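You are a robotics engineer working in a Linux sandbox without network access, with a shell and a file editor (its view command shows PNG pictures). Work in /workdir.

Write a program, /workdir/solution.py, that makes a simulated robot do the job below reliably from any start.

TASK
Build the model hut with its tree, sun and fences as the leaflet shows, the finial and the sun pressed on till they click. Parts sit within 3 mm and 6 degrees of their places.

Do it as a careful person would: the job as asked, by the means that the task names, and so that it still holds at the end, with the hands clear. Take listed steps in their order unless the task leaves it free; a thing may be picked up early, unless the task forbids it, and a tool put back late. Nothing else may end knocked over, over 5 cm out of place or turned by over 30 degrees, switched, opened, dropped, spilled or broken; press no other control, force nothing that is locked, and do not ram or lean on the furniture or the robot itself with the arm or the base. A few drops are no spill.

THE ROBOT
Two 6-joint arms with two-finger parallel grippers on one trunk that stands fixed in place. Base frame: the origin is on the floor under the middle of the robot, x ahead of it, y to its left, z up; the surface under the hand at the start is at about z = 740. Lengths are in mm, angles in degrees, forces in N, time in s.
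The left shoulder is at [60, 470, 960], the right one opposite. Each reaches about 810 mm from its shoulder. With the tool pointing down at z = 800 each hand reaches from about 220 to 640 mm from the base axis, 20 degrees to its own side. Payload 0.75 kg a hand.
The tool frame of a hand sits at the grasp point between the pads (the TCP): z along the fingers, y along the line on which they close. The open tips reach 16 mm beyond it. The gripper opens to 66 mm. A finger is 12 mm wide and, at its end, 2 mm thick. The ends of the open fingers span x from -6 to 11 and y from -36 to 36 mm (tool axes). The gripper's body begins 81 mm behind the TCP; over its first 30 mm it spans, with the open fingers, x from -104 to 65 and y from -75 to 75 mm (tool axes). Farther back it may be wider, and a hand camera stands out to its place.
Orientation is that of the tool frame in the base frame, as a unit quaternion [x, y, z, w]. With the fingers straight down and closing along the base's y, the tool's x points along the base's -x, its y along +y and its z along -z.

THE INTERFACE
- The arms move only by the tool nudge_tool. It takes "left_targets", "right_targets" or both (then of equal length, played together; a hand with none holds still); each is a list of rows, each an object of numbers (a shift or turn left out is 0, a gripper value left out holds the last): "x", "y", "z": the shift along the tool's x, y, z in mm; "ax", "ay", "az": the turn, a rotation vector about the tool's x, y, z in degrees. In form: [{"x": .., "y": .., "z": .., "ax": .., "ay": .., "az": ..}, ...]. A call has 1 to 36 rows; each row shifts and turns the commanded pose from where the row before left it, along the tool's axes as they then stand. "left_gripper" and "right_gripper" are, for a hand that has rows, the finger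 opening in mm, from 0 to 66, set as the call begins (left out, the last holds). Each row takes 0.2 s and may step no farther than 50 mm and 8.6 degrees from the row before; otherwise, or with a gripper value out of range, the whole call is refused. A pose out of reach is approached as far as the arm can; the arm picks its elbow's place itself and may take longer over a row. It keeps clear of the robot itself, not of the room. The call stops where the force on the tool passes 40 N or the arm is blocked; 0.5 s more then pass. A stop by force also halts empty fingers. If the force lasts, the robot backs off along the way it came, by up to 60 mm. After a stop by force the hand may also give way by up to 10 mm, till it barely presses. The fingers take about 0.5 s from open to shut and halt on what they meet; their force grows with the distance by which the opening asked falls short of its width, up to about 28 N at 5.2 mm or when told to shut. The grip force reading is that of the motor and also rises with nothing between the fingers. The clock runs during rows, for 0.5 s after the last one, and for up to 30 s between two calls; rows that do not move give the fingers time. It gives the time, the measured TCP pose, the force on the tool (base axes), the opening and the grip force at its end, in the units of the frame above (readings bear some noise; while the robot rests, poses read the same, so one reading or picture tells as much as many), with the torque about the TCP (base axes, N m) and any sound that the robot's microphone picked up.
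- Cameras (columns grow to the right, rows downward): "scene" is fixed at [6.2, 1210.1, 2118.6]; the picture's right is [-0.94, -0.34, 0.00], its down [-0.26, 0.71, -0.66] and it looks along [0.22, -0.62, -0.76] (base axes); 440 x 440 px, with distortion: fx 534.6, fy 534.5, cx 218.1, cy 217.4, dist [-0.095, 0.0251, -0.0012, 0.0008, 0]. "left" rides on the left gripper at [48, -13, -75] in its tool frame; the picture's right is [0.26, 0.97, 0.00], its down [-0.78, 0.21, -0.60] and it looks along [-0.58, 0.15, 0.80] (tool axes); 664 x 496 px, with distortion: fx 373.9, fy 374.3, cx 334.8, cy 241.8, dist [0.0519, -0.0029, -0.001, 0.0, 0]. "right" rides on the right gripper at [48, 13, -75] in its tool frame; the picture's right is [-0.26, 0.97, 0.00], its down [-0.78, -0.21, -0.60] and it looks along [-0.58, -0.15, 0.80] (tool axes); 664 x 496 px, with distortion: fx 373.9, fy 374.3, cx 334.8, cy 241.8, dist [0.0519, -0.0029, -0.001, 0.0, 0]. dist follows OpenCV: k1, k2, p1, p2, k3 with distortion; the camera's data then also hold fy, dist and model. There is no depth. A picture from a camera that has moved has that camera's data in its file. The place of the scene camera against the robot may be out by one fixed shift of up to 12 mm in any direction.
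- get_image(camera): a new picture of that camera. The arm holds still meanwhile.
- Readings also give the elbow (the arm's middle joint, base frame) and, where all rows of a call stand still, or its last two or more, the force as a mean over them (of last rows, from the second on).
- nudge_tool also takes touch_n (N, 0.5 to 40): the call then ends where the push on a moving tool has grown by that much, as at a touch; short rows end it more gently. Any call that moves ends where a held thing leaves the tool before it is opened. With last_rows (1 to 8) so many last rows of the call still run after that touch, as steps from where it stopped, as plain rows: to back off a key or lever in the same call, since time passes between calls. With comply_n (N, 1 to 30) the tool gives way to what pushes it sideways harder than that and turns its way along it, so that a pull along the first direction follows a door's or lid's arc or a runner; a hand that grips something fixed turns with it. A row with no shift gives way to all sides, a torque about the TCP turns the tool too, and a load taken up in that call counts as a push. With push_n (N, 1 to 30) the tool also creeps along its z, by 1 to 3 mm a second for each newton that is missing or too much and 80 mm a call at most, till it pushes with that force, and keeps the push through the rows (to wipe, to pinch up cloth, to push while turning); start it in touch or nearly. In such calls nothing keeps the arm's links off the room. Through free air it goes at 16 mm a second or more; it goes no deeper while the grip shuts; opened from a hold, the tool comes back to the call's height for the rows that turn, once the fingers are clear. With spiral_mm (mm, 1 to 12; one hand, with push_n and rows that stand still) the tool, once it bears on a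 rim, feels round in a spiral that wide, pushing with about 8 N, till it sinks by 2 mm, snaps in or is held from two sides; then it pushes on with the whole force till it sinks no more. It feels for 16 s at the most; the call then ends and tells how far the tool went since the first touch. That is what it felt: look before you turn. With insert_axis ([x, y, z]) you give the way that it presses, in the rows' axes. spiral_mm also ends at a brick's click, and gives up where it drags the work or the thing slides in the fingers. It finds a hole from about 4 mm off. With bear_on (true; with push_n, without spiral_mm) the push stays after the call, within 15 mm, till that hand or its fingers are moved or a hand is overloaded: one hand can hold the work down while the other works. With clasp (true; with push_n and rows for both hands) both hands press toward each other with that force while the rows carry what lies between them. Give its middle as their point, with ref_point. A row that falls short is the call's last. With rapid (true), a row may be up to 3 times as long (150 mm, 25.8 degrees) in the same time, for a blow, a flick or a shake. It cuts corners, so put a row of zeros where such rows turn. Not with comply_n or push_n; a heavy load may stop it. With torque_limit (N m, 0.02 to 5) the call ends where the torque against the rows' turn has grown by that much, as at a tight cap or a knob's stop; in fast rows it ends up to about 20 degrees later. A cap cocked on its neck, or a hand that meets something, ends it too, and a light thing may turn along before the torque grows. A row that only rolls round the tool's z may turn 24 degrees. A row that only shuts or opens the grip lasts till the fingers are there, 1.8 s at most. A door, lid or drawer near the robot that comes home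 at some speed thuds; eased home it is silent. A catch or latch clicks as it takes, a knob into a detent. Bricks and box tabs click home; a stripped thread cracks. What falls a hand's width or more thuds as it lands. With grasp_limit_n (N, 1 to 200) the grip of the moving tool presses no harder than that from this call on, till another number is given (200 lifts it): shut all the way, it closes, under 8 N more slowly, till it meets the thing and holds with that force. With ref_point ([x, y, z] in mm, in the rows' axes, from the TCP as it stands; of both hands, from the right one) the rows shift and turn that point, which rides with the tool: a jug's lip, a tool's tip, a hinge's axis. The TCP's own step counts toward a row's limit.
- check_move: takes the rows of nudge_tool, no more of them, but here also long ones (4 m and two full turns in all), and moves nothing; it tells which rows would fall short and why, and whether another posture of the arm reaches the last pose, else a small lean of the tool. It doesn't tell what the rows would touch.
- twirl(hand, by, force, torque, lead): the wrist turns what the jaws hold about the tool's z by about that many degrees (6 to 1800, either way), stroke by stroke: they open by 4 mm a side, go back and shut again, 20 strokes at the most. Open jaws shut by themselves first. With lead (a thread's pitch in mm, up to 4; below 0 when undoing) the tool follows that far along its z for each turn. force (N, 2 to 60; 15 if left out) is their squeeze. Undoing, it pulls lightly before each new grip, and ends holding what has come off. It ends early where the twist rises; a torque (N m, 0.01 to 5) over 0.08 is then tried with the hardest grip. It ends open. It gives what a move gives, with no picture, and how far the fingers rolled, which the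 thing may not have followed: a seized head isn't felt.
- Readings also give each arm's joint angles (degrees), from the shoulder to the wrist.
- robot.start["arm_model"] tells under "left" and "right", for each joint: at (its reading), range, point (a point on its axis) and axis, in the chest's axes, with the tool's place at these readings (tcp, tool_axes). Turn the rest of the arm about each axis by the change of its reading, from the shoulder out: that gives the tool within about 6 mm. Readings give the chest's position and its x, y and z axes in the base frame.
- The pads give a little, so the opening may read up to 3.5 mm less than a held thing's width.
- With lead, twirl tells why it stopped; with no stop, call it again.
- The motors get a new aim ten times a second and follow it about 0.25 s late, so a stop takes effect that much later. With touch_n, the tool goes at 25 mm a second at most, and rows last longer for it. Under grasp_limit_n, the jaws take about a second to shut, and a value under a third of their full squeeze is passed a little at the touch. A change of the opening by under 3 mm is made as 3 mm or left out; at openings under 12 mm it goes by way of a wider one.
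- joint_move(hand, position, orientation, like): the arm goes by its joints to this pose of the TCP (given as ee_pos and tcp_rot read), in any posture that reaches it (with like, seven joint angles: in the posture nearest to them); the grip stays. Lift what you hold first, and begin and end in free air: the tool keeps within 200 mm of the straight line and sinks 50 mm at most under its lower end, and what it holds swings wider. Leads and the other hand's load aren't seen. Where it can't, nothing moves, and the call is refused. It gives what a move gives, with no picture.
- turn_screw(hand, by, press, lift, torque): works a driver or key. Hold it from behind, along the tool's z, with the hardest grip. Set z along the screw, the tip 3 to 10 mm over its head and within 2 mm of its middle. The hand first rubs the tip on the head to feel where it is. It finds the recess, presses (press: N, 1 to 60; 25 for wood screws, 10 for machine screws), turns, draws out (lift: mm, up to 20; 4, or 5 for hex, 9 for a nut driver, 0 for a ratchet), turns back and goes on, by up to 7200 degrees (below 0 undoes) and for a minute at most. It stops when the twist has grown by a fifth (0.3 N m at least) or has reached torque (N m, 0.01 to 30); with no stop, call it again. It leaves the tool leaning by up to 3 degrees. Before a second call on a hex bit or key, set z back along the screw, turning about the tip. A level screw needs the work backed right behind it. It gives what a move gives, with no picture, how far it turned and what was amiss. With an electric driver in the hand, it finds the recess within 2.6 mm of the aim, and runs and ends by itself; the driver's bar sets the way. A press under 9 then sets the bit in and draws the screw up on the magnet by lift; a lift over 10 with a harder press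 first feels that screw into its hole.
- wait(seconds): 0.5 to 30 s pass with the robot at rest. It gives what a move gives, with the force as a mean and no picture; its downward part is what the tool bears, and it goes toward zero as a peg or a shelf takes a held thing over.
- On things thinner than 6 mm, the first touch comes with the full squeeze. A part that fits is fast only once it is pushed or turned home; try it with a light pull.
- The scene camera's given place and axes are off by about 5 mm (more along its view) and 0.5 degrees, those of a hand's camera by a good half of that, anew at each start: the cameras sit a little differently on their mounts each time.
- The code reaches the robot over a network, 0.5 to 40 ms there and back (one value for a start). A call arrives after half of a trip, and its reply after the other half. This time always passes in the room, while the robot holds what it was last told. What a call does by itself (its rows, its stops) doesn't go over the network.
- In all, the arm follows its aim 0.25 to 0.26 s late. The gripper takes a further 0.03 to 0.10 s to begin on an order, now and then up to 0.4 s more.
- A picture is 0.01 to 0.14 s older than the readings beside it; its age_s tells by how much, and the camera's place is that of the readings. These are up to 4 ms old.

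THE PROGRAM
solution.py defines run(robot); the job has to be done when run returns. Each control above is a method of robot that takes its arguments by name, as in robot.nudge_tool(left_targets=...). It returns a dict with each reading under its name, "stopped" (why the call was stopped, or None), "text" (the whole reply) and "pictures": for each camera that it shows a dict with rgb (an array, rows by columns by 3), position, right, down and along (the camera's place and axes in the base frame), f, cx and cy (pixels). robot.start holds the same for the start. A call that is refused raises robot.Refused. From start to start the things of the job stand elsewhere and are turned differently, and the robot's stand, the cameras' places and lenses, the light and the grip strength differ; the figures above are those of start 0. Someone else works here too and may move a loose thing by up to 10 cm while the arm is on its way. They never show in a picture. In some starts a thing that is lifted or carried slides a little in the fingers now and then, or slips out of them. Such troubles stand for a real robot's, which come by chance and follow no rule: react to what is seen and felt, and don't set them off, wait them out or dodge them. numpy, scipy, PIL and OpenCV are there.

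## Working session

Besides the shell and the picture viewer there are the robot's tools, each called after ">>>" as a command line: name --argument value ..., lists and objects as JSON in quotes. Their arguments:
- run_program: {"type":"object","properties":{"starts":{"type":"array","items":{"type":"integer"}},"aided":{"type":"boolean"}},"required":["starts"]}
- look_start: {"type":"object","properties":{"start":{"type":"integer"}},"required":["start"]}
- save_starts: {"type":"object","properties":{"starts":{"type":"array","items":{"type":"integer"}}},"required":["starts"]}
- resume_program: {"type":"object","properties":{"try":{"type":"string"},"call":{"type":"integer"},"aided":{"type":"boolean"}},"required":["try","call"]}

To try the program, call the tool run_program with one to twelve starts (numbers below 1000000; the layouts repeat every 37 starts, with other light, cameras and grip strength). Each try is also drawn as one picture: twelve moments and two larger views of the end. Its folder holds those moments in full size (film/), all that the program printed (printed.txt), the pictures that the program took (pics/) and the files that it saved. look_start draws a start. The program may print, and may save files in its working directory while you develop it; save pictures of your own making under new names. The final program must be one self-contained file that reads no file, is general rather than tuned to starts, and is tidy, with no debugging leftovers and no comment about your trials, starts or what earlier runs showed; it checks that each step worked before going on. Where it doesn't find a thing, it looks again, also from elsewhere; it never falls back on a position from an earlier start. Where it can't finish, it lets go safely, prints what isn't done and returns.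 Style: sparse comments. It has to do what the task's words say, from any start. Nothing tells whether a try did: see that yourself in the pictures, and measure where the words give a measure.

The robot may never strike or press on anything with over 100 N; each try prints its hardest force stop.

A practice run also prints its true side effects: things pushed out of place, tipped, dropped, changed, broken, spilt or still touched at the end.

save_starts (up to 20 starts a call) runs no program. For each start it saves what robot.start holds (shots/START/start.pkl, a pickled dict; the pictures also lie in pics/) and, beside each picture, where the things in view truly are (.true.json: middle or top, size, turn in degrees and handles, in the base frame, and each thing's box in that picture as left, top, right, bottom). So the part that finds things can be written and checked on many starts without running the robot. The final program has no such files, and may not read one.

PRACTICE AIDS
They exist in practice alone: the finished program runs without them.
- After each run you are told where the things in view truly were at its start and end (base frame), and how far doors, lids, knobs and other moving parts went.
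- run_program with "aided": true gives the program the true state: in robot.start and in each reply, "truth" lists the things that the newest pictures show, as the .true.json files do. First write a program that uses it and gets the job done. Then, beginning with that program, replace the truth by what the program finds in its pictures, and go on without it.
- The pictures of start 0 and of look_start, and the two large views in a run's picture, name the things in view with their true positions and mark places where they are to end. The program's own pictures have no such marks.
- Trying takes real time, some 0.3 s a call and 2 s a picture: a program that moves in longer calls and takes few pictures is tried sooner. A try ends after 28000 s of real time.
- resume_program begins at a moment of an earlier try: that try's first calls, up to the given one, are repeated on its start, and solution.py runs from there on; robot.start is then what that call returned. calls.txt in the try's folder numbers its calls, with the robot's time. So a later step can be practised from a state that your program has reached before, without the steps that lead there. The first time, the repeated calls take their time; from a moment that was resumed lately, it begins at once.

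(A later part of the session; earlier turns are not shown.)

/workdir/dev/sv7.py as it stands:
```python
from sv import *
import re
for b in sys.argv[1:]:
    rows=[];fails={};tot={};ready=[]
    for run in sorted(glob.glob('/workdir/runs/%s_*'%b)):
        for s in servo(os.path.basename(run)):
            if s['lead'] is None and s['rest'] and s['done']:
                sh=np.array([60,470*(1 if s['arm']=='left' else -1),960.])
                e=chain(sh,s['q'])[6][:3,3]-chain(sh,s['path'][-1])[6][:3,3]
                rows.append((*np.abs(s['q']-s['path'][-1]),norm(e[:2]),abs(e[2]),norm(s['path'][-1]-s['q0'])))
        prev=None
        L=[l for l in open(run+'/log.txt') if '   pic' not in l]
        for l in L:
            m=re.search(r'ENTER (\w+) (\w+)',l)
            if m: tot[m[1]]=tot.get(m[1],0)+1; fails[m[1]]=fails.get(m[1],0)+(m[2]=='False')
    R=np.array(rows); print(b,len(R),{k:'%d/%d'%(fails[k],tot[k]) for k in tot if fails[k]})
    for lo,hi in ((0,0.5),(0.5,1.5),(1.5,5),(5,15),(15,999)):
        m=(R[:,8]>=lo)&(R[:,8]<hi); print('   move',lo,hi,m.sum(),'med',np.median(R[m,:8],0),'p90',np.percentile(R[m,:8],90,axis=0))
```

>>> run_program --starts '[335,449,429,418,435,443,425,422,440,414,467,474]'

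```text
start 335: the program ran to its end; ended at 1706 s after 957 calls; force stops 0; side effects: none; picture: runs/058_start335/film.png
truly, at the start (base frame, mm): model lawn middle [458.0, 32.0, 753.0], turned 35.0 degrees; grooved corner post middle [349.0, 445.0, 789.0], turned -89.0 degrees; grooved corner post middle [350.0, 389.0, 789.0], turned -89.0 degrees; grooved corner post middle [351.0, 333.0, 789.0], turned -89.0 degrees; grooved corner post middle [352.0, 277.0, 789.0], turned -89.0 degrees; door wall middle [488.0, 418.0, 783.0], turned -89.0 degrees; window wall middle [490.0, 308.0, 783.0], turned -89.0 degrees; plain wall middle [563.0, 419.0, 783.0], turned -89.0 degrees; plain wall middle [565.0, 309.0, 783.0], turned -89.0 degrees; picket fence middle [416.0, 417.0, 770.0], turned -89.0 degrees; picket fence middle [418.0, 307.0, 770.0], turned -89.0 degrees; large roof tier middle [535.0, -274.0, 772.0], turned -92.0 degrees; medium roof tier middle [381.0, -261.0, 776.0], turned -92.0 degrees; small roof tier middle [345.0, -415.0, 775.0], turned 15.0 degrees; tree trunk middle [449.0, -417.0, 801.0], turned -92.0 degrees; large tree crown middle [507.0, -407.0, 769.0], turned -92.0 degrees
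truly, at the end (base frame, mm): model lawn middle [395.0, 36.0, 753.0], turned 76.0 degrees; grooved corner post middle [423.0, 50.0, 795.0], turned 166.0 degrees; grooved corner post middle [341.0, 70.0, 795.0], turned -104.0 degrees; grooved corner post middle [321.0, -12.0, 795.0], turned -14.0 degrees; window wall middle [382.0, 60.0, 801.0], turned 167.0 degrees; plain wall middle [332.0, 29.0, 801.0], turned 76.0 degrees; picket fence middle [454.0, -58.0, 778.0], turned -103.0 degrees; picket fence middle [481.0, 51.0, 778.0], turned -104.0 degrees; large roof tier middle [373.0, 19.0, 850.0], turned -59.0 degrees; medium roof tier middle [373.0, 19.0, 875.0], turned -103.0 degrees; small roof tier middle [372.0, 19.0, 897.0], turned -73.0 degrees; tree trunk middle [381.0, 151.0, 809.0], turned -24.0 degrees; large tree crown middle [382.0, 151.0, 839.0], turned 49.0 degrees; small tree crown middle [381.0, 150.0, 863.0], turned -93.0 degrees; sun pole middle [295.0, -72.0, 829.0], turned -135.0 degrees; roof finial middle [372.0, 19.0, 912.0], turned 16.0 degrees
Looking again: the lawn did not follow the hand.
The model is built.

start 449: the program ran to its end; ended at 1675 s after 925 calls; force stops 0; side effects: none; picture: runs/058_start449/film.png
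truly, at the start (base frame, mm): model lawn middle [538.0, 78.0, 753.0], turned -91.0 degrees; grooved corner post middle [396.0, 510.0, 789.0], turned -94.0 degrees; grooved corner post middle [392.0, 454.0, 789.0], turned -94.0 degrees; grooved corner post middle [389.0, 398.0, 789.0], turned -94.0 degrees; grooved corner post middle [385.0, 342.0, 789.0], turned -94.0 degrees; door wall middle [532.0, 471.0, 783.0], turned -94.0 degrees; window wall middle [524.0, 362.0, 783.0], turned -94.0 degrees; plain wall middle [607.0, 466.0, 783.0], turned -94.0 degrees; plain wall middle [599.0, 356.0, 783.0], turned -94.0 degrees; picket fence middle [460.0, 476.0, 770.0], turned -94.0 degrees; picket fence middle [452.0, 367.0, 770.0], turned -94.0 degrees; large roof tier middle [582.0, -180.0, 772.0], turned -88.0 degrees; medium roof tier middle [428.0, -177.0, 776.0], turned -88.0 degrees; small roof tier middle [393.0, -336.0, 775.0], turned 89.0 degrees; tree trunk middle [505.0, -329.0, 801.0], turned -88.0 degrees; large tree crown middle [562.0, -315.0, 769.0], turned -88.0 degrees
truly, at the end (base frame, mm): model lawn middle [402.0, 47.0, 753.0], turned -90.0 degrees; grooved corner post middle [377.0, 27.0, 795.0], turned 0.0 degrees; grooved corner post middle [378.0, 111.0, 795.0], turned -90.0 degrees; grooved corner post middle [462.0, 111.0, 795.0], turned 180.0 degrees; door wall middle [378.0, 68.0, 801.0], turned -91.0 degrees; plain wall middle [420.0, 111.0, 801.0], turned 0.0 degrees; picket fence middle [322.0, 125.0, 778.0], turned 90.0 degrees; picket fence middle [322.0, 13.0, 778.0], turned 90.0 degrees; large roof tier middle [421.0, 67.0, 850.0], turned -77.0 degrees; medium roof tier middle [421.0, 68.0, 876.0], turned -19.0 degrees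; small roof tier middle [420.0, 68.0, 898.0], turned -123.0 degrees; tree trunk middle [441.0, -62.0, 809.0], turned -56.0 degrees; large tree crown middle [442.0, -62.0, 839.0], turned -60.0 degrees; small tree crown middle [442.0, -62.0, 863.0], turned -97.0 degrees; sun pole middle [474.0, 175.0, 829.0], turned -120.0 degrees; roof finial middle [420.0, 68.0, 912.0], turned 27.0 degrees
The model is built.

start 429: the program ran to its end; ended at 1772 s after 971 calls; force stops 0; side effects: none; picture: runs/058_start429/film.png
truly, at the start (base frame, mm): model lawn middle [496.0, 139.0, 753.0], turned -97.0 degrees; grooved corner post middle [352.0, 529.0, 789.0], turned -90.0 degrees; grooved corner post middle [352.0, 473.0, 789.0], turned -90.0 degrees; grooved corner post middle [352.0, 417.0, 789.0], turned -90.0 degrees; grooved corner post middle [352.0, 361.0, 789.0], turned -90.0 degrees; door wall middle [490.0, 500.0, 783.0], turned -90.0 degrees; window wall middle [490.0, 390.0, 783.0], turned -90.0 degrees; plain wall middle [565.0, 500.0, 783.0], turned -90.0 degrees; plain wall middle [565.0, 390.0, 783.0], turned -90.0 degrees; picket fence middle [418.0, 500.0, 770.0], turned -90.0 degrees; picket fence middle [418.0, 390.0, 770.0], turned -90.0 degrees; large roof tier middle [547.0, -136.0, 772.0], turned -92.0 degrees; medium roof tier middle [393.0, -123.0, 776.0], turned -92.0 degrees; small roof tier middle [376.0, -271.0, 775.0], turned 81.0 degrees; tree trunk middle [460.0, -279.0, 801.0], turned -92.0 degrees; large tree crown middle [518.0, -269.0, 769.0], turned -92.0 degrees
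truly, at the end (base frame, mm): model lawn middle [443.0, 129.0, 753.0], turned -96.0 degrees; grooved corner post middle [416.0, 112.0, 795.0], turned -6.0 degrees; grooved corner post middle [425.0, 196.0, 795.0], turned -96.0 degrees; grooved corner post middle [510.0, 186.0, 795.0], turned 174.0 degrees; door wall middle [421.0, 154.0, 801.0], turned -96.0 degrees; window wall middle [457.0, 107.0, 801.0], turned 174.0 degrees; plain wall middle [468.0, 191.0, 801.0], turned -7.0 degrees; picket fence middle [372.0, 216.0, 778.0], turned 84.0 degrees; picket fence middle [359.0, 104.0, 778.0], turned 84.0 degrees; large roof tier middle [463.0, 148.0, 850.0], turned -127.0 degrees; medium roof tier middle [463.0, 148.0, 875.0], turned -97.0 degrees; small roof tier middle [462.0, 148.0, 897.0], turned -2.0 degrees; large tree crown middle [470.0, 17.0, 839.0], turned -96.0 degrees; small tree crown middle [470.0, 18.0, 863.0], turned -49.0 degrees; sun pole middle [528.0, 248.0, 829.0], turned -82.0 degrees; roof finial middle [462.0, 148.0, 912.0], turned 39.0 degrees
The model is built.

start 418: the program ran to its end; ended at 1803 s after 1003 calls; force stops 0; side effects: none; picture: runs/058_start418/film.png
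truly, at the start (base frame, mm): model lawn middle [455.0, 115.0, 753.0], turned -8.0 degrees; grooved corner post middle [347.0, 496.0, 789.0], turned -86.0 degrees; grooved corner post middle [351.0, 440.0, 789.0], turned -86.0 degrees; grooved corner post middle [354.0, 384.0, 789.0], turned -86.0 degrees; grooved corner post middle [358.0, 328.0, 789.0], turned -86.0 degrees; door wall middle [487.0, 476.0, 783.0], turned -86.0 degrees; window wall middle [494.0, 366.0, 783.0], turned -86.0 degrees; plain wall middle [561.0, 481.0, 783.0], turned -86.0 degrees; plain wall middle [569.0, 371.0, 783.0], turned -86.0 degrees; picket fence middle [415.0, 471.0, 770.0], turned -86.0 degrees; picket fence middle [422.0, 361.0, 770.0], turned -86.0 degrees; large roof tier middle [545.0, -182.0, 772.0], turned -98.0 degrees; medium roof tier middle [394.0, -153.0, 776.0], turned -98.0 degrees; small roof tier middle [359.0, -278.0, 775.0], turned -98.0 degrees; tree trunk middle [444.0, -316.0, 801.0], turned -98.0 degrees; large tree crown middle [504.0, -311.0, 769.0], turned -98.0 degrees
truly, at the end (base frame, mm): model lawn middle [404.0, 155.0, 753.0], turned -7.0 degrees; grooved corner post middle [421.0, 129.0, 795.0], turned 83.0 degrees; grooved corner post middle [337.0, 140.0, 795.0], turned -7.0 degrees; door wall middle [378.0, 134.0, 801.0], turned -7.0 degrees; window wall middle [426.0, 170.0, 801.0], turned 83.0 degrees; plain wall middle [342.0, 181.0, 801.0], turned -97.0 degrees; picket fence middle [316.0, 86.0, 778.0], turned -7.0 degrees; picket fence middle [427.0, 72.0, 778.0], turned 173.0 degrees; large roof tier middle [382.0, 175.0, 850.0], turned -140.0 degrees; medium roof tier middle [383.0, 175.0, 875.0], turned 173.0 degrees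; small roof tier middle [383.0, 175.0, 897.0], turned 22.0 degrees; tree trunk middle [516.0, 181.0, 809.0], turned -46.0 degrees; large tree crown middle [516.0, 181.0, 839.0], turned -15.0 degrees; small tree crown middle [516.0, 181.0, 863.0], turned -165.0 degrees; sun pole middle [285.0, 243.0, 829.0], turned -132.0 degrees; roof finial middle [383.0, 175.0, 912.0], turned 30.0 degrees
The model is built.

start 435: the program ran to its end; ended at 1492 s after 861 calls; force stops 0; side effects: none; picture: runs/058_start435/film.png
truly, at the start (base frame, mm): model lawn middle [521.0, 129.0, 753.0], turned -91.0 degrees; grooved corner post middle [350.0, 579.0, 789.0], turned -89.0 degrees; grooved corner post middle [351.0, 523.0, 789.0], turned -89.0 degrees; grooved corner post middle [351.0, 467.0, 789.0], turned -89.0 degrees; grooved corner post middle [352.0, 411.0, 789.0], turned -89.0 degrees; door wall middle [488.0, 552.0, 783.0], turned -89.0 degrees; window wall middle [490.0, 442.0, 783.0], turned -89.0 degrees; plain wall middle [563.0, 553.0, 783.0], turned -89.0 degrees; plain wall middle [565.0, 443.0, 783.0], turned -89.0 degrees; picket fence middle [416.0, 551.0, 770.0], turned -89.0 degrees; picket fence middle [418.0, 441.0, 770.0], turned -89.0 degrees; large roof tier middle [534.0, -130.0, 772.0], turned -93.0 degrees; medium roof tier middle [381.0, -115.0, 776.0], turned -93.0 degrees; small roof tier middle [357.0, -242.0, 775.0], turned -93.0 degrees; tree trunk middle [446.0, -272.0, 801.0], turned -93.0 degrees; large tree crown middle [509.0, -275.0, 769.0], turned -8.0 degrees
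truly, at the end (base frame, mm): model lawn middle [369.0, 129.0, 753.0], turned -91.0 degrees; grooved corner post middle [344.0, 109.0, 795.0], turned -1.0 degrees; grooved corner post middle [345.0, 193.0, 795.0], turned -91.0 degrees; grooved corner post middle [429.0, 108.0, 795.0], turned 90.0 degrees; grooved corner post middle [430.0, 193.0, 795.0], turned 179.0 degrees; door wall middle [345.0, 151.0, 801.0], turned -91.0 degrees; window wall middle [386.0, 108.0, 801.0], turned 179.0 degrees; plain wall middle [388.0, 193.0, 801.0], turned -1.0 degrees; picket fence middle [290.0, 208.0, 778.0], turned 89.0 degrees; picket fence middle [288.0, 95.0, 778.0], turned -91.0 degrees; large roof tier middle [387.0, 150.0, 850.0], turned -120.0 degrees; medium roof tier middle [387.0, 150.0, 875.0], turned 179.0 degrees; small roof tier middle [387.0, 151.0, 897.0], turned 29.0 degrees; tree trunk middle [407.0, 20.0, 809.0], turned -60.0 degrees; large tree crown middle [408.0, 20.0, 839.0], turned 39.0 degrees; small tree crown middle [407.0, 20.0, 863.0], turned -174.0 degrees
The model is built.

start 443: the program ran to its end; ended at 1587 s after 908 calls; force stops 0; side effects: none; picture: runs/058_start443/film.png
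truly, at the start (base frame, mm): model lawn middle [451.0, -69.0, 753.0], turned -83.0 degrees; grooved corner post middle [330.0, 356.0, 789.0], turned -90.0 degrees; grooved corner post middle [330.0, 300.0, 789.0], turned -90.0 degrees; grooved corner post middle [330.0, 244.0, 789.0], turned -90.0 degrees; grooved corner post middle [331.0, 188.0, 789.0], turned -90.0 degrees; door wall middle [468.0, 327.0, 783.0], turned -90.0 degrees; window wall middle [469.0, 217.0, 783.0], turned -90.0 degrees; plain wall middle [543.0, 328.0, 783.0], turned -90.0 degrees; plain wall middle [544.0, 218.0, 783.0], turned -90.0 degrees; picket fence middle [396.0, 327.0, 770.0], turned -90.0 degrees; picket fence middle [397.0, 217.0, 770.0], turned -90.0 degrees; large roof tier middle [535.0, -335.0, 772.0], turned -90.0 degrees; medium roof tier middle [381.0, -328.0, 776.0], turned -90.0 degrees; small roof tier middle [361.0, -515.0, 774.0], turned -108.0 degrees; tree trunk middle [453.0, -482.0, 801.0], turned -90.0 degrees; large tree crown middle [511.0, -470.0, 769.0], turned -90.0 degrees
truly, at the end (base frame, mm): model lawn middle [352.0, -28.0, 753.0], turned -92.0 degrees; grooved corner post middle [327.0, -48.0, 795.0], turned -2.0 degrees; grooved corner post middle [330.0, 36.0, 795.0], turned -92.0 degrees; grooved corner post middle [415.0, 34.0, 795.0], turned 178.0 degrees; door wall middle [329.0, -6.0, 801.0], turned -92.0 degrees; window wall middle [369.0, -49.0, 801.0], turned 178.0 degrees; plain wall middle [373.0, 35.0, 801.0], turned -2.0 degrees; picket fence middle [275.0, 52.0, 778.0], turned -92.0 degrees; picket fence middle [271.0, -59.0, 778.0], turned -92.0 degrees; large roof tier middle [372.0, -8.0, 850.0], turned -46.0 degrees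; medium roof tier middle [371.0, -8.0, 875.0], turned -47.0 degrees; small roof tier middle [371.0, -8.0, 897.0], turned 57.0 degrees; tree trunk middle [389.0, -138.0, 809.0], turned -31.0 degrees; large tree crown middle [389.0, -137.0, 839.0], turned -47.0 degrees; small tree crown middle [389.0, -137.0, 863.0], turned -30.0 degrees; sun pole middle [428.0, 97.0, 829.0], turned -139.0 degrees
The model is built.

start 425: the program ran to its end; ended at 1428 s after 823 calls; force stops 0; side effects: none; picture: runs/058_start425/film.png
truly, at the start (base frame, mm): model lawn middle [448.0, 74.0, 753.0], turned -167.0 degrees; grooved corner post middle [339.0, 477.0, 789.0], turned -83.0 degrees; grooved corner post middle [345.0, 422.0, 789.0], turned -83.0 degrees; grooved corner post middle [352.0, 366.0, 789.0], turned -83.0 degrees; grooved corner post middle [358.0, 310.0, 789.0], turned -83.0 degrees; door wall middle [479.0, 464.0, 783.0], turned -83.0 degrees; window wall middle [492.0, 355.0, 783.0], turned -83.0 degrees; plain wall middle [554.0, 473.0, 783.0], turned -83.0 degrees; plain wall middle [567.0, 364.0, 783.0], turned -83.0 degrees; picket fence middle [408.0, 456.0, 770.0], turned -83.0 degrees; picket fence middle [420.0, 347.0, 770.0], turned -83.0 degrees; large roof tier middle [530.0, -184.0, 772.0], turned -97.0 degrees; medium roof tier middle [378.0, -159.0, 776.0], turned -97.0 degrees; small roof tier middle [328.0, -326.0, 775.0], turned -94.0 degrees; tree trunk middle [432.0, -320.0, 801.0], turned -97.0 degrees; large tree crown middle [491.0, -315.0, 769.0], turned -97.0 degrees
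truly, at the end (base frame, mm): model lawn middle [417.0, 136.0, 753.0], turned -167.0 degrees; grooved corner post middle [393.0, 155.0, 795.0], turned -77.0 degrees; grooved corner post middle [475.0, 174.0, 795.0], turned -167.0 degrees; grooved corner post middle [411.0, 73.0, 795.0], turned 13.0 degrees; grooved corner post middle [493.0, 91.0, 795.0], turned 103.0 degrees; door wall middle [434.0, 164.0, 801.0], turned 13.0 degrees; window wall middle [402.0, 114.0, 801.0], turned 103.0 degrees; plain wall middle [484.0, 132.0, 801.0], turned -77.0 degrees; picket fence middle [476.0, 231.0, 778.0], turned 13.0 degrees; picket fence middle [366.0, 206.0, 778.0], turned 13.0 degrees; large roof tier middle [443.0, 123.0, 850.0], turned -5.0 degrees; medium roof tier middle [443.0, 123.0, 875.0], turned 42.0 degrees; small roof tier middle [443.0, 122.0, 897.0], turned 39.0 degrees; tree trunk middle [321.0, 73.0, 809.0], turned -46.0 degrees; large tree crown middle [321.0, 73.0, 839.0], turned -32.0 degrees; small tree crown middle [321.0, 73.0, 863.0], turned 124.0 degrees
The model is built.

start 422: the program ran to its end; ended at 1898 s after 1001 calls; force stops 0; side effects: none; picture: runs/058_start422/film.png
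truly, at the start (base frame, mm): model lawn middle [528.0, 95.0, 753.0], turned 92.0 degrees; grooved corner post middle [332.0, 504.0, 789.0], turned -89.0 degrees; grooved corner post middle [333.0, 448.0, 789.0], turned -89.0 degrees; grooved corner post middle [334.0, 392.0, 789.0], turned -89.0 degrees; grooved corner post middle [335.0, 336.0, 789.0], turned -89.0 degrees; door wall middle [470.0, 478.0, 783.0], turned -89.0 degrees; window wall middle [473.0, 368.0, 783.0], turned -89.0 degrees; plain wall middle [545.0, 480.0, 783.0], turned -89.0 degrees; plain wall middle [548.0, 370.0, 783.0], turned -89.0 degrees; picket fence middle [398.0, 477.0, 770.0], turned -89.0 degrees; picket fence middle [401.0, 367.0, 770.0], turned -89.0 degrees; large roof tier middle [551.0, -169.0, 772.0], turned -92.0 degrees; medium roof tier middle [397.0, -155.0, 776.0], turned -92.0 degrees; small roof tier middle [375.0, -283.0, 775.0], turned -92.0 degrees; tree trunk middle [464.0, -312.0, 801.0], turned -92.0 degrees; large tree crown middle [522.0, -302.0, 769.0], turned -92.0 degrees
truly, at the end (base frame, mm): model lawn middle [440.0, 101.0, 753.0], turned 78.0 degrees; grooved corner post middle [385.0, 133.0, 795.0], turned -102.0 degrees; plain wall middle [377.0, 91.0, 801.0], turned 78.0 degrees; picket fence middle [502.0, 8.0, 778.0], turned 78.0 degrees; picket fence middle [525.0, 118.0, 778.0], turned -102.0 degrees; large roof tier middle [419.0, 84.0, 850.0], turned -87.0 degrees; medium roof tier middle [419.0, 84.0, 875.0], turned 49.0 degrees; small roof tier middle [418.0, 84.0, 897.0], turned 63.0 degrees; tree trunk middle [423.0, 215.0, 809.0], turned -26.0 degrees; large tree crown middle [423.0, 214.0, 839.0], turned -117.0 degrees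; small tree crown middle [423.0, 215.0, 863.0], turned -3.0 degrees; sun pole middle [344.0, -10.0, 829.0], turned -147.0 degrees; roof finial middle [418.0, 84.0, 912.0], turned 48.0 degrees; wooden sun middle [344.0, -10.0, 909.0], turned -169.0 degrees; hut wall board middle [442.0, 423.0, 749.0], turned -89.0 degrees; hut roof board middle [475.0, -212.0, 749.0], turned -92.0 degrees
The model is built.

start 440: the program ran to its end; ended at 1520 s after 859 calls; force stops 0; side effects: none; picture: runs/058_start440/film.png
truly, at the start (base frame, mm): model lawn middle [473.0, 4.0, 753.0], turned -92.0 degrees; grooved corner post middle [338.0, 445.0, 789.0], turned -85.0 degrees; grooved corner post middle [343.0, 390.0, 789.0], turned -85.0 degrees; grooved corner post middle [348.0, 334.0, 789.0], turned -85.0 degrees; grooved corner post middle [352.0, 278.0, 789.0], turned -85.0 degrees; door wall middle [478.0, 428.0, 783.0], turned -85.0 degrees; window wall middle [487.0, 319.0, 783.0], turned -85.0 degrees; plain wall middle [553.0, 435.0, 783.0], turned -85.0 degrees; plain wall middle [562.0, 325.0, 783.0], turned -85.0 degrees; picket fence middle [406.0, 422.0, 770.0], turned -85.0 degrees; picket fence middle [416.0, 312.0, 770.0], turned -85.0 degrees; large roof tier middle [534.0, -249.0, 772.0], turned -90.0 degrees; medium roof tier middle [380.0, -241.0, 776.0], turned -90.0 degrees; small roof tier middle [362.0, -369.0, 775.0], turned -90.0 degrees; tree trunk middle [452.0, -395.0, 801.0], turned -90.0 degrees; large tree crown middle [520.0, -413.0, 769.0], turned 157.0 degrees
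truly, at the end (base frame, mm): model lawn middle [348.0, 6.0, 753.0], turned -91.0 degrees; grooved corner post middle [323.0, -14.0, 795.0], turned -1.0 degrees; grooved corner post middle [324.0, 71.0, 795.0], turned -91.0 degrees; grooved corner post middle [409.0, 70.0, 795.0], turned 179.0 degrees; door wall middle [324.0, 28.0, 801.0], turned -91.0 degrees; plain wall middle [366.0, 71.0, 801.0], turned -1.0 degrees; picket fence middle [269.0, 85.0, 778.0], turned 89.0 degrees; picket fence middle [267.0, -27.0, 778.0], turned -91.0 degrees; large roof tier middle [367.0, 28.0, 850.0], turned -61.0 degrees; medium roof tier middle [367.0, 28.0, 875.0], turned -106.0 degrees; small roof tier middle [367.0, 27.0, 897.0], turned 179.0 degrees; large tree crown middle [387.0, -102.0, 839.0], turned -139.0 degrees; small tree crown middle [387.0, -102.0, 863.0], turned 121.0 degrees; sun pole middle [421.0, 133.0, 829.0], turned -126.0 degrees; roof finial middle [367.0, 27.0, 912.0], turned 14.0 degrees; hut wall board middle [454.0, 371.0, 749.0], turned -85.0 degrees
The model is built.

start 414: the program ran to its end; ended at 1559 s after 862 calls; force stops 0; side effects: none; picture: runs/058_start414/film.png
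truly, at the start (base frame, mm): model lawn middle [521.0, 17.0, 753.0], turned -93.0 degrees; grooved corner post middle [340.0, 450.0, 789.0], turned -80.0 degrees; grooved corner post middle [350.0, 395.0, 789.0], turned -80.0 degrees; grooved corner post middle [360.0, 340.0, 789.0], turned -80.0 degrees; grooved corner post middle [370.0, 285.0, 789.0], turned -80.0 degrees; door wall middle [481.0, 446.0, 783.0], turned -80.0 degrees; window wall middle [501.0, 338.0, 783.0], turned -80.0 degrees; plain wall middle [555.0, 459.0, 783.0], turned -80.0 degrees; plain wall middle [574.0, 351.0, 783.0], turned -80.0 degrees; picket fence middle [410.0, 433.0, 770.0], turned -80.0 degrees; picket fence middle [430.0, 325.0, 770.0], turned -80.0 degrees; large roof tier middle [538.0, -240.0, 772.0], turned -89.0 degrees; medium roof tier middle [384.0, -236.0, 776.0], turned -89.0 degrees; small roof tier middle [366.0, -426.0, 773.0], turned 168.0 degrees; tree trunk middle [459.0, -388.0, 801.0], turned -89.0 degrees; large tree crown middle [517.0, -375.0, 769.0], turned -89.0 degrees
truly, at the end (base frame, mm): model lawn middle [366.0, 5.0, 753.0], turned -93.0 degrees; grooved corner post middle [341.0, -14.0, 795.0], turned -3.0 degrees; grooved corner post middle [345.0, 70.0, 795.0], turned -93.0 degrees; door wall middle [343.0, 28.0, 801.0], turned -93.0 degrees; plain wall middle [387.0, 68.0, 801.0], turned -3.0 degrees; picket fence middle [290.0, 87.0, 778.0], turned -93.0 degrees; picket fence middle [285.0, -25.0, 778.0], turned -93.0 degrees; large roof tier middle [387.0, 26.0, 851.0], turned -49.0 degrees; medium roof tier middle [386.0, 26.0, 876.0], turned -79.0 degrees; small roof tier middle [386.0, 26.0, 898.0], turned -32.0 degrees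; large tree crown middle [401.0, -105.0, 839.0], turned -48.0 degrees; small tree crown middle [401.0, -104.0, 863.0], turned -60.0 degrees; sun pole middle [444.0, 129.0, 829.0], turned -138.0 degrees; roof finial middle [386.0, 26.0, 912.0], turned 12.0 degrees; wooden sun middle [444.0, 129.0, 909.0], turned 101.0 degrees; hut wall board middle [458.0, 387.0, 749.0], turned -80.0 degrees
The model is built.

start 467: the program ran to its end; ended at 1509 s after 830 calls; force stops 0; side effects: none; picture: runs/058_start467/film.png
truly, at the start (base frame, mm): model lawn middle [399.0, 65.0, 753.0], turned -92.0 degrees; grooved corner post middle [312.0, 481.0, 789.0], turned -97.0 degrees; grooved corner post middle [306.0, 426.0, 789.0], turned -97.0 degrees; grooved corner post middle [299.0, 370.0, 789.0], turned -97.0 degrees; grooved corner post middle [293.0, 315.0, 789.0], turned -97.0 degrees; door wall middle [446.0, 436.0, 783.0], turned -97.0 degrees; window wall middle [433.0, 327.0, 783.0], turned -97.0 degrees; plain wall middle [520.0, 428.0, 783.0], turned -97.0 degrees; plain wall middle [508.0, 318.0, 783.0], turned -97.0 degrees; picket fence middle [374.0, 445.0, 770.0], turned -97.0 degrees; picket fence middle [362.0, 336.0, 770.0], turned -97.0 degrees; large roof tier middle [496.0, -185.0, 772.0], turned -88.0 degrees; medium roof tier middle [342.0, -183.0, 776.0], turned -88.0 degrees; small roof tier middle [323.0, -339.0, 775.0], turned 55.0 degrees; tree trunk middle [420.0, -334.0, 801.0], turned -88.0 degrees; large tree crown middle [477.0, -320.0, 769.0], turned -88.0 degrees
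truly, at the end (base frame, mm): model lawn middle [324.0, 62.0, 753.0], turned -91.0 degrees; grooved corner post middle [300.0, 43.0, 795.0], turned -1.0 degrees; grooved corner post middle [301.0, 127.0, 795.0], turned -91.0 degrees; grooved corner post middle [384.0, 41.0, 795.0], turned 89.0 degrees; grooved corner post middle [385.0, 126.0, 795.0], turned 179.0 degrees; door wall middle [300.0, 85.0, 801.0], turned -91.0 degrees; window wall middle [342.0, 42.0, 801.0], turned 179.0 degrees; plain wall middle [343.0, 126.0, 801.0], turned -1.0 degrees; picket fence middle [245.0, 142.0, 778.0], turned -91.0 degrees; picket fence middle [244.0, 30.0, 778.0], turned -91.0 degrees; large roof tier middle [343.0, 84.0, 850.0], turned -91.0 degrees; medium roof tier middle [343.0, 84.0, 875.0], turned -121.0 degrees; small roof tier middle [343.0, 84.0, 897.0], turned -37.0 degrees; tree trunk middle [363.0, -46.0, 809.0], turned -19.0 degrees; large tree crown middle [363.0, -46.0, 839.0], turned -61.0 degrees; small tree crown middle [363.0, -46.0, 863.0], turned -91.0 degrees
The model is built.

start 474: the program ran to its end; ended at 1647 s after 963 calls; force stops 0; side effects: none; picture: runs/058_start474/film.png
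truly, at the start (base frame, mm): model lawn middle [449.0, 128.0, 753.0], turned 78.0 degrees; grooved corner post middle [290.0, 549.0, 789.0], turned -89.0 degrees; grooved corner post middle [291.0, 494.0, 789.0], turned -89.0 degrees; grooved corner post middle [292.0, 438.0, 789.0], turned -89.0 degrees; grooved corner post middle [293.0, 382.0, 789.0], turned -89.0 degrees; door wall middle [428.0, 523.0, 783.0], turned -89.0 degrees; window wall middle [431.0, 413.0, 783.0], turned -89.0 degrees; plain wall middle [503.0, 525.0, 783.0], turned -89.0 degrees; plain wall middle [506.0, 415.0, 783.0], turned -89.0 degrees; picket fence middle [356.0, 522.0, 770.0], turned -89.0 degrees; picket fence middle [359.0, 412.0, 770.0], turned -89.0 degrees; large roof tier middle [492.0, -157.0, 772.0], turned -91.0 degrees; medium roof tier middle [338.0, -146.0, 776.0], turned -91.0 degrees; small roof tier middle [317.0, -273.0, 775.0], turned -91.0 degrees; tree trunk middle [407.0, -301.0, 801.0], turned -91.0 degrees; large tree crown middle [465.0, -291.0, 769.0], turned -91.0 degrees
truly, at the end (base frame, mm): model lawn middle [324.0, 127.0, 753.0], turned 85.0 degrees; grooved corner post middle [350.0, 146.0, 795.0], turned 175.0 degrees; grooved corner post middle [343.0, 61.0, 795.0], turned 85.0 degrees; grooved corner post middle [266.0, 153.0, 795.0], turned -95.0 degrees; grooved corner post middle [259.0, 69.0, 795.0], turned -5.0 degrees; window wall middle [309.0, 149.0, 801.0], turned 175.0 degrees; plain wall middle [301.0, 65.0, 801.0], turned -5.0 degrees; plain wall middle [263.0, 111.0, 801.0], turned 85.0 degrees; picket fence middle [397.0, 42.0, 778.0], turned 85.0 degrees; picket fence middle [407.0, 154.0, 778.0], turned 85.0 degrees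; large roof tier middle [305.0, 108.0, 850.0], turned -64.0 degrees; medium roof tier middle [305.0, 108.0, 875.0], turned -125.0 degrees; small roof tier middle [305.0, 108.0, 897.0], turned -155.0 degrees; tree trunk middle [294.0, 239.0, 809.0], turned 10.0 degrees; large tree crown middle [295.0, 239.0, 839.0], turned 55.0 degrees; small tree crown middle [294.0, 238.0, 863.0], turned -129.0 degrees
The model is built.
```

```bash
cd /workdir; cp final_054.py solution.py; for r in runs/058_*; do echo == $r; grep -E "TROUBLE|INSPECT|PUT|LOCK|ENTER.*False" $r/log.txt | cut -c1-170; done; cd dev; python sv7.py 058 | head -1; ls ../runs/058_start474; sed -n '/def inspect/,/^def /p' ../src/z_debug.py | head -30
```

```text
== runs/058_start335
  89  241 TROUBLE the lawn did not follow the hand | slide_lawn < bring_lawn pic 24
 566 1202 LOCK True
 695 1570  ENTER lc False [0.71 0.71] [0 0] [-0.15 -1.1  36.38  1.45  1.22  0.01]
 711 1607  ENTER lc False [0.71 0.71] [0. 0.] [ 0.87 -1.67 36.45  0.01  0.59  0.  ]
 827 1890 LOCK True
 955 2228 INSPECT pos:0.09 pos:0.19 pos:0.13 pos:0.09 pw:0.35 pw:0.19 dw:0.28 ww:0.57 lr:0.58 mr:0.41 sr:0.38 fin:0.44 pol:0.32 tru:0.26 lc:0.17 sc:0.30 sun:0.54 fen:0.22
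== runs/058_start414
 518 1249 LOCK True
 749 1934 LOCK True
 860 2226 INSPECT pos:0.07 pos:0.15 pos:0.15 pos:0.17 pw:0.31 pw:0.21 dw:0.28 ww:0.39 lr:0.68 mr:0.68 sr:0.54 fin:0.50 pol:0.23 tru:0.13 lc:0.12 sc:0.25 sun:0.48 fen:0.23
== runs/058_start418
 609 1316 LOCK True
 643 1402  ENTER pol False [-0.71  0.71] [10 10] [ 1.38 -2.87 11.36  0.29  1.24  0.  ]
 884 1971 LOCK True
1001 2279 INSPECT pos:0.15 pos:0.05 pos:0.12 pos:0.10 pw:0.13 pw:0.24 dw:0.35 ww:0.14 lr:0.71 mr:0.66 sr:0.38 fin:0.38 pol:0.25 tru:0.16 lc:0.11 sc:0.30 sun:0.43 fen:0.18
== runs/058_start422
 530 1329 LOCK True
 864 2354 LOCK True
 891 2430  ENTER fen False [1. 1.] [ 5 12] [ 1.35 -0.58  9.12  0.22 -0.77 -0.03]
 999 2724 INSPECT pos:0.10 pos:0.06 pos:0.12 pos:0.06 pw:0.39 pw:0.29 dw:0.27 ww:0.26 lr:0.62 mr:0.62 sr:0.33 fin:0.52 pol:0.36 tru:0.09 lc:0.21 sc:0.31 sun:0.52 fen:0.11
== runs/058_start425
 357  757  ENTER ww False [-1.  1.] [3.5 0. ] [ 0.14  2.74 70.46  0.23 -0.53 -0.29]
 506 1079  ENTER fin False [0.71 0.71] [0 0] [-0.41 -0.46 14.28 -0.31  0.4  -0.  ]
 546 1181 LOCK True
 727 1665 LOCK True
 821 1907 INSPECT pos:0.20 pos:0.19 pos:0.11 pos:0.18 pw:0.21 pw:0.25 dw:0.36 ww:0.26 lr:0.37 mr:0.53 sr:0.41 fin:0.39 pol:0.29 tru:0.12 lc:0.19 sc:0.30 sun:0.33 fen:0.15
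== runs/058_start429
 583 1227 LOCK True
 854 1945 LOCK True
 969 2266 INSPECT pos:0.10 pos:0.31 pos:0.09 pos:0.13 pw:0.28 pw:0.27 dw:0.27 ww:0.25 lr:0.61 mr:0.74 sr:0.34 fin:0.46 pol:0.22 tru:0.19 lc:0.11 sc:0.18 sun:0.42 fen:0.21
== runs/058_start435
 311  649  ENTER dw False [-1.  1.] [3.5 0. ] [-0.06  2.47 70.36  0.52 -0.62 -0.14]
 329  689  ENTER dw False [-1. -1.] [3.5 0. ] [ 3.39  3.35 68.72  0.91 -2.77 -0.62]
 568 1200 LOCK True
 652 1429  ENTER lc False [0.71 0.71] [0 0] [ 0.72  1.66 36.6   0.52  0.54 -0.  ]
 764 1708 LOCK True
 859 1935 INSPECT pos:0.16 pos:0.09 pos:0.13 pos:0.17 pw:0.30 pw:0.34 dw:0.23 ww:0.27 lr:0.42 mr:0.39 sr:0.43 fin:0.36 pol:0.26 tru:0.07 lc:0.19 sc:0.11 sun:0.32 fen:0.28
== runs/058_start440
 514 1077 LOCK True
 752 1685 LOCK True
 857 1946 INSPECT pos:0.20 pos:0.20 pos:0.09 pos:0.14 pw:0.26 pw:0.36 dw:0.25 ww:0.33 lr:0.58 mr:0.76 sr:0.50 fin:0.72 pol:0.27 tru:0.12 lc:0.22 sc:0.28 sun:0.40 fen:0.24
== runs/058_start443
 296  596  ENTER pw False [-1.  1.] [3.5 0. ] [ 4.2   0.04 68.44 -0.43 -3.04 -0.18]
 588 1190 LOCK True
 802 1780 LOCK True
 906 2058 INSPECT pos:0.18 pos:0.12 pos:0.07 pos:0.20 pw:0.33 pw:0.18 dw:0.33 ww:0.57 lr:0.53 mr:0.68 sr:0.29 fin:0.50 pol:0.33 tru:0.15 lc:0.27 sc:0.29 sun:0.41 fen:0.13
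== runs/058_start449
 525 1087 LOCK True
 788 1809 LOCK True
 923 2167 INSPECT pos:0.11 pos:0.12 pos:0.16 pos:0.09 pw:0.37 pw:0.21 dw:0.35 ww:0.21 lr:0.67 mr:0.63 sr:0.34 fin:0.35 pol:0.37 tru:0.20 lc:0.28 sc:0.31 sun:0.48 fen:0.25
== runs/058_start467
 532 1145 LOCK True
 723 1641 LOCK True
 828 1946 INSPECT pos:0.21 pos:0.12 pos:0.13 pos:0.19 pw:0.17 pw:0.21 dw:0.24 ww:0.19 lr:0.35 mr:0.40 sr:0.25 fin:0.41 pol:0.42 tru:0.17 lc:0.34 sc:0.22 sun:0.45 fen:0.20
== runs/058_start474
 504 1003 LOCK True
 783 1757 LOCK True
 846 1932  ENTER fen False [-1.  1.] [ 5 12] [-0.79 -2.01 10.31  0.02 -0.51 -0.12]
 862 1974  ENTER fen False [-1.  1.] [2.5 6. ] [-0.84 -2.67 10.35 -0.25 -0.54 -0.14]
 878 2016  ENTER fen False [-1.  1.] [2.5 6. ] [ 0.67 -1.85 10.26 -0.18 -0.63  0.28]
 893 2054  ENTER fen False [ 1. -1.] [2.5 6. ] [-3.07 -0.76  9.94  0.13  0.07  0.35]
 909 2084  ENTER fen False [1. 1.] [0 0] [-1.36 -0.76 10.05 -0.07 -0.14  0.09]
 961 2218 INSPECT pos:0.20 pos:0.17 pos:0.10 pos:0.18 pw:0.49 pw:0.27 dw:0.34 ww:0.41 lr:0.61 mr:0.52 sr:0.38 fin:0.49 pol:0.29 tru:0.20 lc:0.24 sc:0.21 sun:0.45 fen:0.22
058 4521 {'pw': '1/25', 'dw': '2/14', 'ww': '1/13', 'fin': '1/13', 'pol': '1/13', 'lc': '3/15', 'fen': '6/30'}
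calls.txt
dbg
film
film.png
log.txt
pics
printed.txt
servo.pkl
solution.py
```

```bash
cd /workdir; awk '/TAKE fence/{p=1} p' runs/058_start474/log.txt | grep -v "^ *[0-9]* *[0-9]*   *pic" | cut -c1-190 | sed -n 1,125p
```

```text
 783 1758 TAKE fence left cost 2.0 lean 10 [-8.5  0.  30. ] 6 22 22 from [359.5 412.4 748. ] yaw 92 tilt 0.0 to [408. 156. 756.] pic 166
 792 1776  closed 4.5 32.8 [-0.01  0.    0.6   0.   -0.07 -0.  ]
 794 1780  held 4.5 [-0.65 -0.    0.86 -0.58 -0.7   0.26]
 801 1805  sight 0.86 hold [  1.4    0.35 -38.5 ] rel [  0.37   0.7   33.49 -11.69   4.91   0.26] seat [0. 0. 0.] pic 169
 802 1808     at [ -1.39   0.56  14.99 -11.43   4.63  -0.37] err [ 0.27  2.01 -3.31] F [-2.9, 3.1, 3.0]
 803 1809     at [ -1.69  -1.86  18.86 -12.03   4.92   0.33] err [-0.04 -0.41  0.56] F [2.5, -3.3, -4.2]
 804 1810     at [ -1.26  -3.91  14.21 -12.28   5.01   0.26] err [ 0.4  -2.45 -1.1 ] F [0.6, -0.9, 4.5]
 805 1811     at [ -2.24  -2.08  17.71 -12.09   5.27  -0.16] err [-0.58 -0.62  2.4 ] F [5.1, -4.6, -4.2]
 806 1813     at [ -1.01  -2.11  14.77 -12.15   5.02  -0.24] err [ 0.64 -0.66 -0.53] F [1.3, -1.3, 3.8]
 807 1814     at [  0.05   0.26  13.94 -11.66   4.7   -0.36] err [ 1.71  1.72 -1.37] F [-4.5, 3.7, -2.2]
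 808 1815     at [ -1.88  -2.23  15.21 -12.12   5.18   0.24] err [-0.23 -0.78 -0.09] F [2.4, -0.5, -2.6]
 809 1829     at [-0.93  0.22  5.01 -0.48  0.01  0.14] err [-1.69 -1.61  2.01] F [-6.7, 3.4, 2.0]
 810 1833     at [-1.18 -0.26  1.6  -0.15  0.02  0.11] err [-1.18 -0.26  1.58] F [-1.1, 0.6, 3.5]
 811 1838     at [-0.94 -0.39  0.39 -0.23 -0.06  0.11] err [-0.94 -0.39  1.89] F [0.0, 0.3, 7.0]
 813 1842  sight 0.88 hold [  1.47   0.22 -38.4 ] rel [ 0.08 -0.37  0.38 -0.07  0.28 -0.14] seat [0. 0. 0.] pic 171
 813 1842  ENTER fen True [1. 1.] [ 5 12] [ 0.08 -0.37  0.38 -0.07  0.28 -0.14]
 817 1854 GAUGE fence 0.92 [ 0.21 -0.24  0.21  0.2   0.02 -0.03] misfit 0.15 pic 173
 817 1854    CHECKPOINT seat18 call 817
 817 1856 TAKE fence left cost 2.7 lean 10 [-8.5  0.  30. ] 6 22 22 from [356.7 522.3 748. ] yaw 91 tilt 0.0 to [399.  44. 756.] pic 174
 826 1872  closed 4.5 32.9 [-0.56  0.    0.37  0.    0.18  0.  ]
 828 1877  held 4.5 [-1.63  0.11  0.46 -0.05 -0.41  0.2 ]
 835 1906  sight 0.95 hold [  2.36   0.14 -38.06] rel [ -0.67  -1.51  38.69 -12.11  -4.74   0.18] seat [0. 0. 0.] pic 177
 836 1908     at [  2.76  -0.42  14.62 -11.63  -5.15  -0.18] err [ 1.1   1.03 -3.68] F [-0.4, -1.2, 2.7]
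 837 1909     at [  1.61  -1.46  20.61 -12.07  -4.77  -0.04] err [-0.05 -0.    2.3 ] F [-0.2, -1.3, -4.5]
 838 1910     at [  0.97  -1.17  14.71 -11.91  -4.92   0.13] err [-0.69  0.28 -0.59] F [-4.3, 7.2, 1.1]
 839 1911     at [  1.84  -0.71  14.85 -11.96  -5.01  -0.29] err [ 0.18  0.74 -0.46] F [3.8, -6.9, -4.0]
 840 1913     at [  2.3   -1.44  14.97 -12.13  -5.01  -0.06] err [ 0.65  0.01 -0.33] F [-3.2, 4.3, 0.6]
 841 1914     at [  3.71  -0.45  14.02 -11.9   -5.41   0.2 ] err [ 2.05  1.   -1.28] F [-5.8, 9.1, 0.6]
 842 1915     at [  1.51  -2.28  15.98 -12.17  -5.02   0.19] err [-0.14 -0.83  0.68] F [-8.4, 12.5, 0.7]
 843 1925     at [-1.03 -1.02  9.93 -0.58  0.55  0.  ] err [-0.83 -3.43  6.93] F [-8.8, 11.8, 7.2]
 844 1929     at [-1.31 -1.32 10.06 -0.15  0.32 -0.19] err [-1.31 -1.32  5.13] F [-6.3, 7.4, 8.5]
 846 1932  sight 0.96 hold [  2.91   0.15 -37.65] rel [-0.79 -2.01 10.31  0.02 -0.51 -0.12] seat [0. 0. 0.] pic 179
 846 1932  ENTER fen False [-1.  1.] [ 5 12] [-0.79 -2.01 10.31  0.02 -0.51 -0.12]
 851 1942  sight 0.94 hold [  2.84   0.17 -37.72] rel [ 0.61 -2.73 35.01 -6.11 -2.04  0.04] seat [0. 0. 0.] pic 181
 852 1945     at [ 5.8   1.22 11.26 -5.28 -3.58 -0.05] err [ 4.04  2.93 -5.4 ] F [-7.8, 11.9, 1.6]
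 853 1946     at [-0.11 -2.64 18.86 -6.33 -2.16  0.12] err [-1.88 -0.93  2.19] F [0.8, -2.3, -3.3]
 854 1947     at [ 2.16 -1.26 13.08 -5.98 -2.47 -0.03] err [ 0.39  0.46 -0.59] F [0.0, -3.9, 2.8]
 855 1949     at [ 1.54 -1.65 11.69 -5.89 -2.55 -0.02] err [-0.22  0.06 -1.98] F [-0.6, 0.9, 1.4]
 856 1950     at [ 2.97 -1.   14.73 -5.8  -2.79 -0.  ] err [1.2  0.71 1.07] F [8.3, -12.6, -2.7]
 857 1951     at [ 0.93 -2.83 15.06 -6.22 -2.24 -0.21] err [-0.84 -1.12  1.4 ] F [2.0, -4.4, -0.5]
 858 1953     at [ 3.33 -0.72 11.52 -5.83 -2.78  0.31] err [ 1.57  0.99 -2.14] F [-3.3, 6.6, 2.6]
 859 1965     at [-0.64 -1.78  9.98 -0.88  0.28  0.27] err [-0.44 -4.18  6.98] F [-8.8, 12.8, 6.8]
 860 1971     at [-0.83 -1.97  9.93 -0.28  0.37 -0.16] err [-0.83 -1.97  4.95] F [2.4, -3.7, 11.9]
 862 1974  sight 0.97 hold [  3.31   0.13 -37.13] rel [-0.84 -2.67 10.35 -0.25 -0.54 -0.14] seat [0. 0. 0.] pic 183
 862 1974  ENTER fen False [-1.  1.] [2.5 6. ] [-0.84 -2.67 10.35 -0.25 -0.54 -0.14]
 867 1984  sight 0.95 hold [  3.29   0.13 -37.33] rel [ 1.11 -2.78 34.12 -5.77 -2.04  0.06] seat [0. 0. 0.] pic 185
 868 1986     at [ 2.13  0.4  14.77 -5.88 -2.43  0.11] err [ 0.36  1.61 -1.89] F [2.3, -3.4, 3.0]
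 869 1988     at [ 3.81 -0.93 14.47 -6.16 -3.1  -0.15] err [ 2.04  0.29 -2.19] F [-9.1, 13.0, 0.1]
 870 1989     at [ 0.03 -1.65 13.12 -5.95 -2.52 -0.04] err [-1.74 -0.43 -0.55] F [-9.3, 12.5, 0.9]
 871 1990     at [ 0.28 -1.36 16.87 -6.05 -2.28  0.11] err [-1.49 -0.14  3.21] F [9.1, -14.3, -3.0]
 872 1992     at [ 2.66 -0.84 12.64 -5.94 -2.68 -0.05] err [ 0.9   0.38 -1.02] F [1.4, -2.7, 2.5]
 873 1993     at [ 1.64 -1.72 13.31 -5.95 -2.52 -0.05] err [-0.12 -0.5  -0.36] F [-2.3, 4.5, 0.2]
 874 1994     at [ 0.87 -2.38 14.58 -6.28 -2.21 -0.08] err [-0.89 -1.16  0.91] F [10.0, -15.3, -3.4]
 875 2006     at [ 0.88 -1.   10.08 -0.68 -0.1   0.3 ] err [ 1.01 -3.96  7.08] F [-8.7, 14.3, 9.2]
 876 2011     at [ 0.38 -1.38  9.91 -0.44  0.16  0.24] err [ 0.38 -1.38  4.83] F [5.5, -8.1, 14.0]
 878 2016  sight 0.95 hold [  3.69   0.23 -37.09] rel [ 0.67 -1.85 10.26 -0.18 -0.63  0.28] seat [0. 0. 0.] pic 187
 878 2016  ENTER fen False [-1.  1.] [2.5 6. ] [ 0.67 -1.85 10.26 -0.18 -0.63  0.28]
 883 2025  sight 0.95 hold [  3.71   0.21 -37.08] rel [-0.89  1.33 31.41  6.19  2.47 -0.24] seat [0. 0. 0.] pic 189
 884 2027     at [-1.53  1.7  14.46  6.25  2.3   0.18] err [ 0.64  0.43 -2.2 ] F [-0.3, 1.2, 2.4]
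 885 2028     at [-2.26  1.46 16.75  6.18  2.37  0.02] err [-0.08  0.2   0.08] F [-2.5, 3.0, -4.8]
 886 2030     at [-3.37  0.42 16.54  5.44  2.92 -0.13] err [-1.2  -0.85  2.87] F [12.9, -15.4, -2.9]
 887 2031     at [-1.83  2.   13.91  5.86  2.53 -0.03] err [0.34 0.74 0.25] F [-11.2, 11.2, 1.3]
 888 2032     at [-1.81  1.8  12.84  6.02  2.37 -0.01] err [ 0.36  0.54 -0.82] F [-11.2, 13.5, 0.4]
 889 2034     at [-2.18  1.48 13.61  6.02  2.53 -0.01] err [-0.01  0.22 -0.05] F [-11.2, 14.5, 1.5]
 890 2047     at [-2.51  0.05  9.73  0.12  0.52  0.33] err [-4.39  0.8   6.73] F [7.4, -11.5, 1.6]
 891 2051     at [-2.62 -0.21  9.72 -0.19  0.19  0.16] err [-2.62 -0.21  4.99] F [-9.9, 13.7, 9.9]
 893 2054  sight 0.95 hold [  3.78   0.3  -37.01] rel [-3.07 -0.76  9.94  0.13  0.07  0.35] seat [0. 0. 0.] pic 191
 893 2054  ENTER fen False [ 1. -1.] [2.5 6. ] [-3.07 -0.76  9.94  0.13  0.07  0.35]
 898 2062  sight 0.97 hold [  3.73   0.23 -37.12] rel [ 0.22 -1.17 32.61 -0.14  0.22 -0.1 ] seat [0. 0. 0.] pic 193
 899 2064     at [ 1.13 -0.2  12.62 -0.02 -0.05  0.17] err [ 0.43 -0.26 -2.38] F [2.7, -2.4, 3.1]
 900 2065     at [ 1.5   1.69 13.64  0.33 -0.2  -0.12] err [ 0.8   1.63 -1.36] F [-1.0, 1.4, -4.0]
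 901 2066     at [-1.73 -1.72 13.67 -0.42  0.33 -0.17] err [-2.43 -1.78  1.67] F [-1.8, 2.3, 3.1]
 902 2067     at [ 0.83  0.76 11.05 -0.01 -0.21  0.09] err [ 0.13  0.7  -0.95] F [7.6, -9.7, -1.8]
 903 2068     at [ 1.07  1.14 13.5   0.06  0.04  0.1 ] err [0.37 1.08 1.5 ] F [8.2, -12.1, -2.7]
 904 2070     at [ 1.17  0.5  10.74  0.15 -0.2   0.11] err [ 0.47  0.44 -1.26] F [-9.4, 10.7, 2.6]
 905 2071     at [ 0.86 -1.62 13.29 -0.02  0.11  0.1 ] err [ 0.16 -1.69  1.29] F [10.6, -13.6, -2.2]
 906 2075     at [-0.3   0.14  9.88 -0.26  0.19  0.06] err [-1.    0.08  3.88] F [-8.4, 12.6, 7.2]
 907 2081     at [-1.06 -0.35  9.59 -0.25  0.19 -0.09] err [-1.06 -0.35  4.7 ] F [3.9, -6.9, 15.2]
 909 2084  sight 0.92 hold [  3.76   0.34 -36.89] rel [-1.36 -0.76 10.05 -0.07 -0.14  0.09] seat [0. 0. 0.] pic 195
 909 2084  ENTER fen False [1. 1.] [0 0] [-1.36 -0.76 10.05 -0.07 -0.14  0.09]
 914 2094  sight 0.96 hold [  3.79   0.29 -36.96] rel [-0.52  0.14 33.56 12.11  4.7  -0.09] seat [0. 0. 0.] pic 197
 915 2097     at [-2.66  1.42 18.1  11.68  5.05 -0.05] err [-0.38 -0.5  -0.2 ] F [3.3, -3.1, 2.9]
 916 2098     at [-2.57  2.97 14.64 12.17  5.06  0.05] err [-0.3   1.04 -0.67] F [-12.6, 13.7, 0.1]
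 917 2100     at [-2.43  2.38 14.14 12.17  5.06  0.05] err [-0.15  0.45 -1.17] F [-10.6, 12.3, 0.6]
 918 2101     at [-4.38 -0.9  21.7  11.34  5.52 -0.06] err [-2.11 -2.83  6.4 ] F [15.2, -15.6, -1.9]
 919 2103     at [-0.98  2.53 12.91 12.26  4.66  0.06] err [ 1.3  0.6 -2.4] F [-3.2, 4.4, 4.7]
 920 2106     at [-2.82  1.59 15.41 11.92  5.14  0.04] err [-0.55 -0.33  0.1 ] F [9.3, -8.8, -2.8]
 921 2118     at [-0.05  1.14  5.78 -0.15  0.48 -0.02] err [-1.6   1.09  2.78] F [10.4, -13.9, -2.2]
 922 2124     at [-0.08  0.87  2.35  0.11  0.09  0.  ] err [-0.08  0.87  1.57] F [-1.8, 2.9, 5.1]
 923 2129     at [-0.75  0.25  1.13 -0.07  0.25  0.15] err [-0.75  0.25  2.63] F [4.0, -6.8, 11.2]
 925 2132  sight 0.91 hold [  4.24   0.08 -36.51] rel [-0.33 -0.42  1.25 -0.39 -1.74  0.13] seat [0. 0. 0.] pic 199
 925 2132  ENTER fen True [ 1. -1.] [ 5 12] [-0.33 -0.42  1.25 -0.39 -1.74  0.13]
 929 2151 GAUGE fence 0.91 [ 0.03 -0.17  0.17 -0.01 -0.4   0.07] misfit 0.09 pic 201
 937 2171 MEASURE finial [ 1.42 -0.29] [ 0.89 -0.14] [ 0.46 -0.38] [ 0.88 -0.44] pic 203
 943 2182 MEASURE small crown [ 0.56 -0.02] [ 0.62 -0.33] [ 0.26 -0.21] pic 205
 949 2195 MEASURE sun [-0.06 -0.31] [ 0.22 -0.35] pic 207
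 955 2207 MEASURE fence [ 0.22 -0.36] pic 209
 961 2218 MEASURE fence [-0.35 -0.28] pic 211
 961 2218 INSPECT pos:0.20 pos:0.17 pos:0.10 pos:0.18 pw:0.49 pw:0.27 dw:0.34 ww:0.41 lr:0.61 mr:0.52 sr:0.38 fin:0.49 pol:0.29 tru:0.20 lc:0.24 sc:0.21 sun:0.45 fen:0.22 fen:0.21
```

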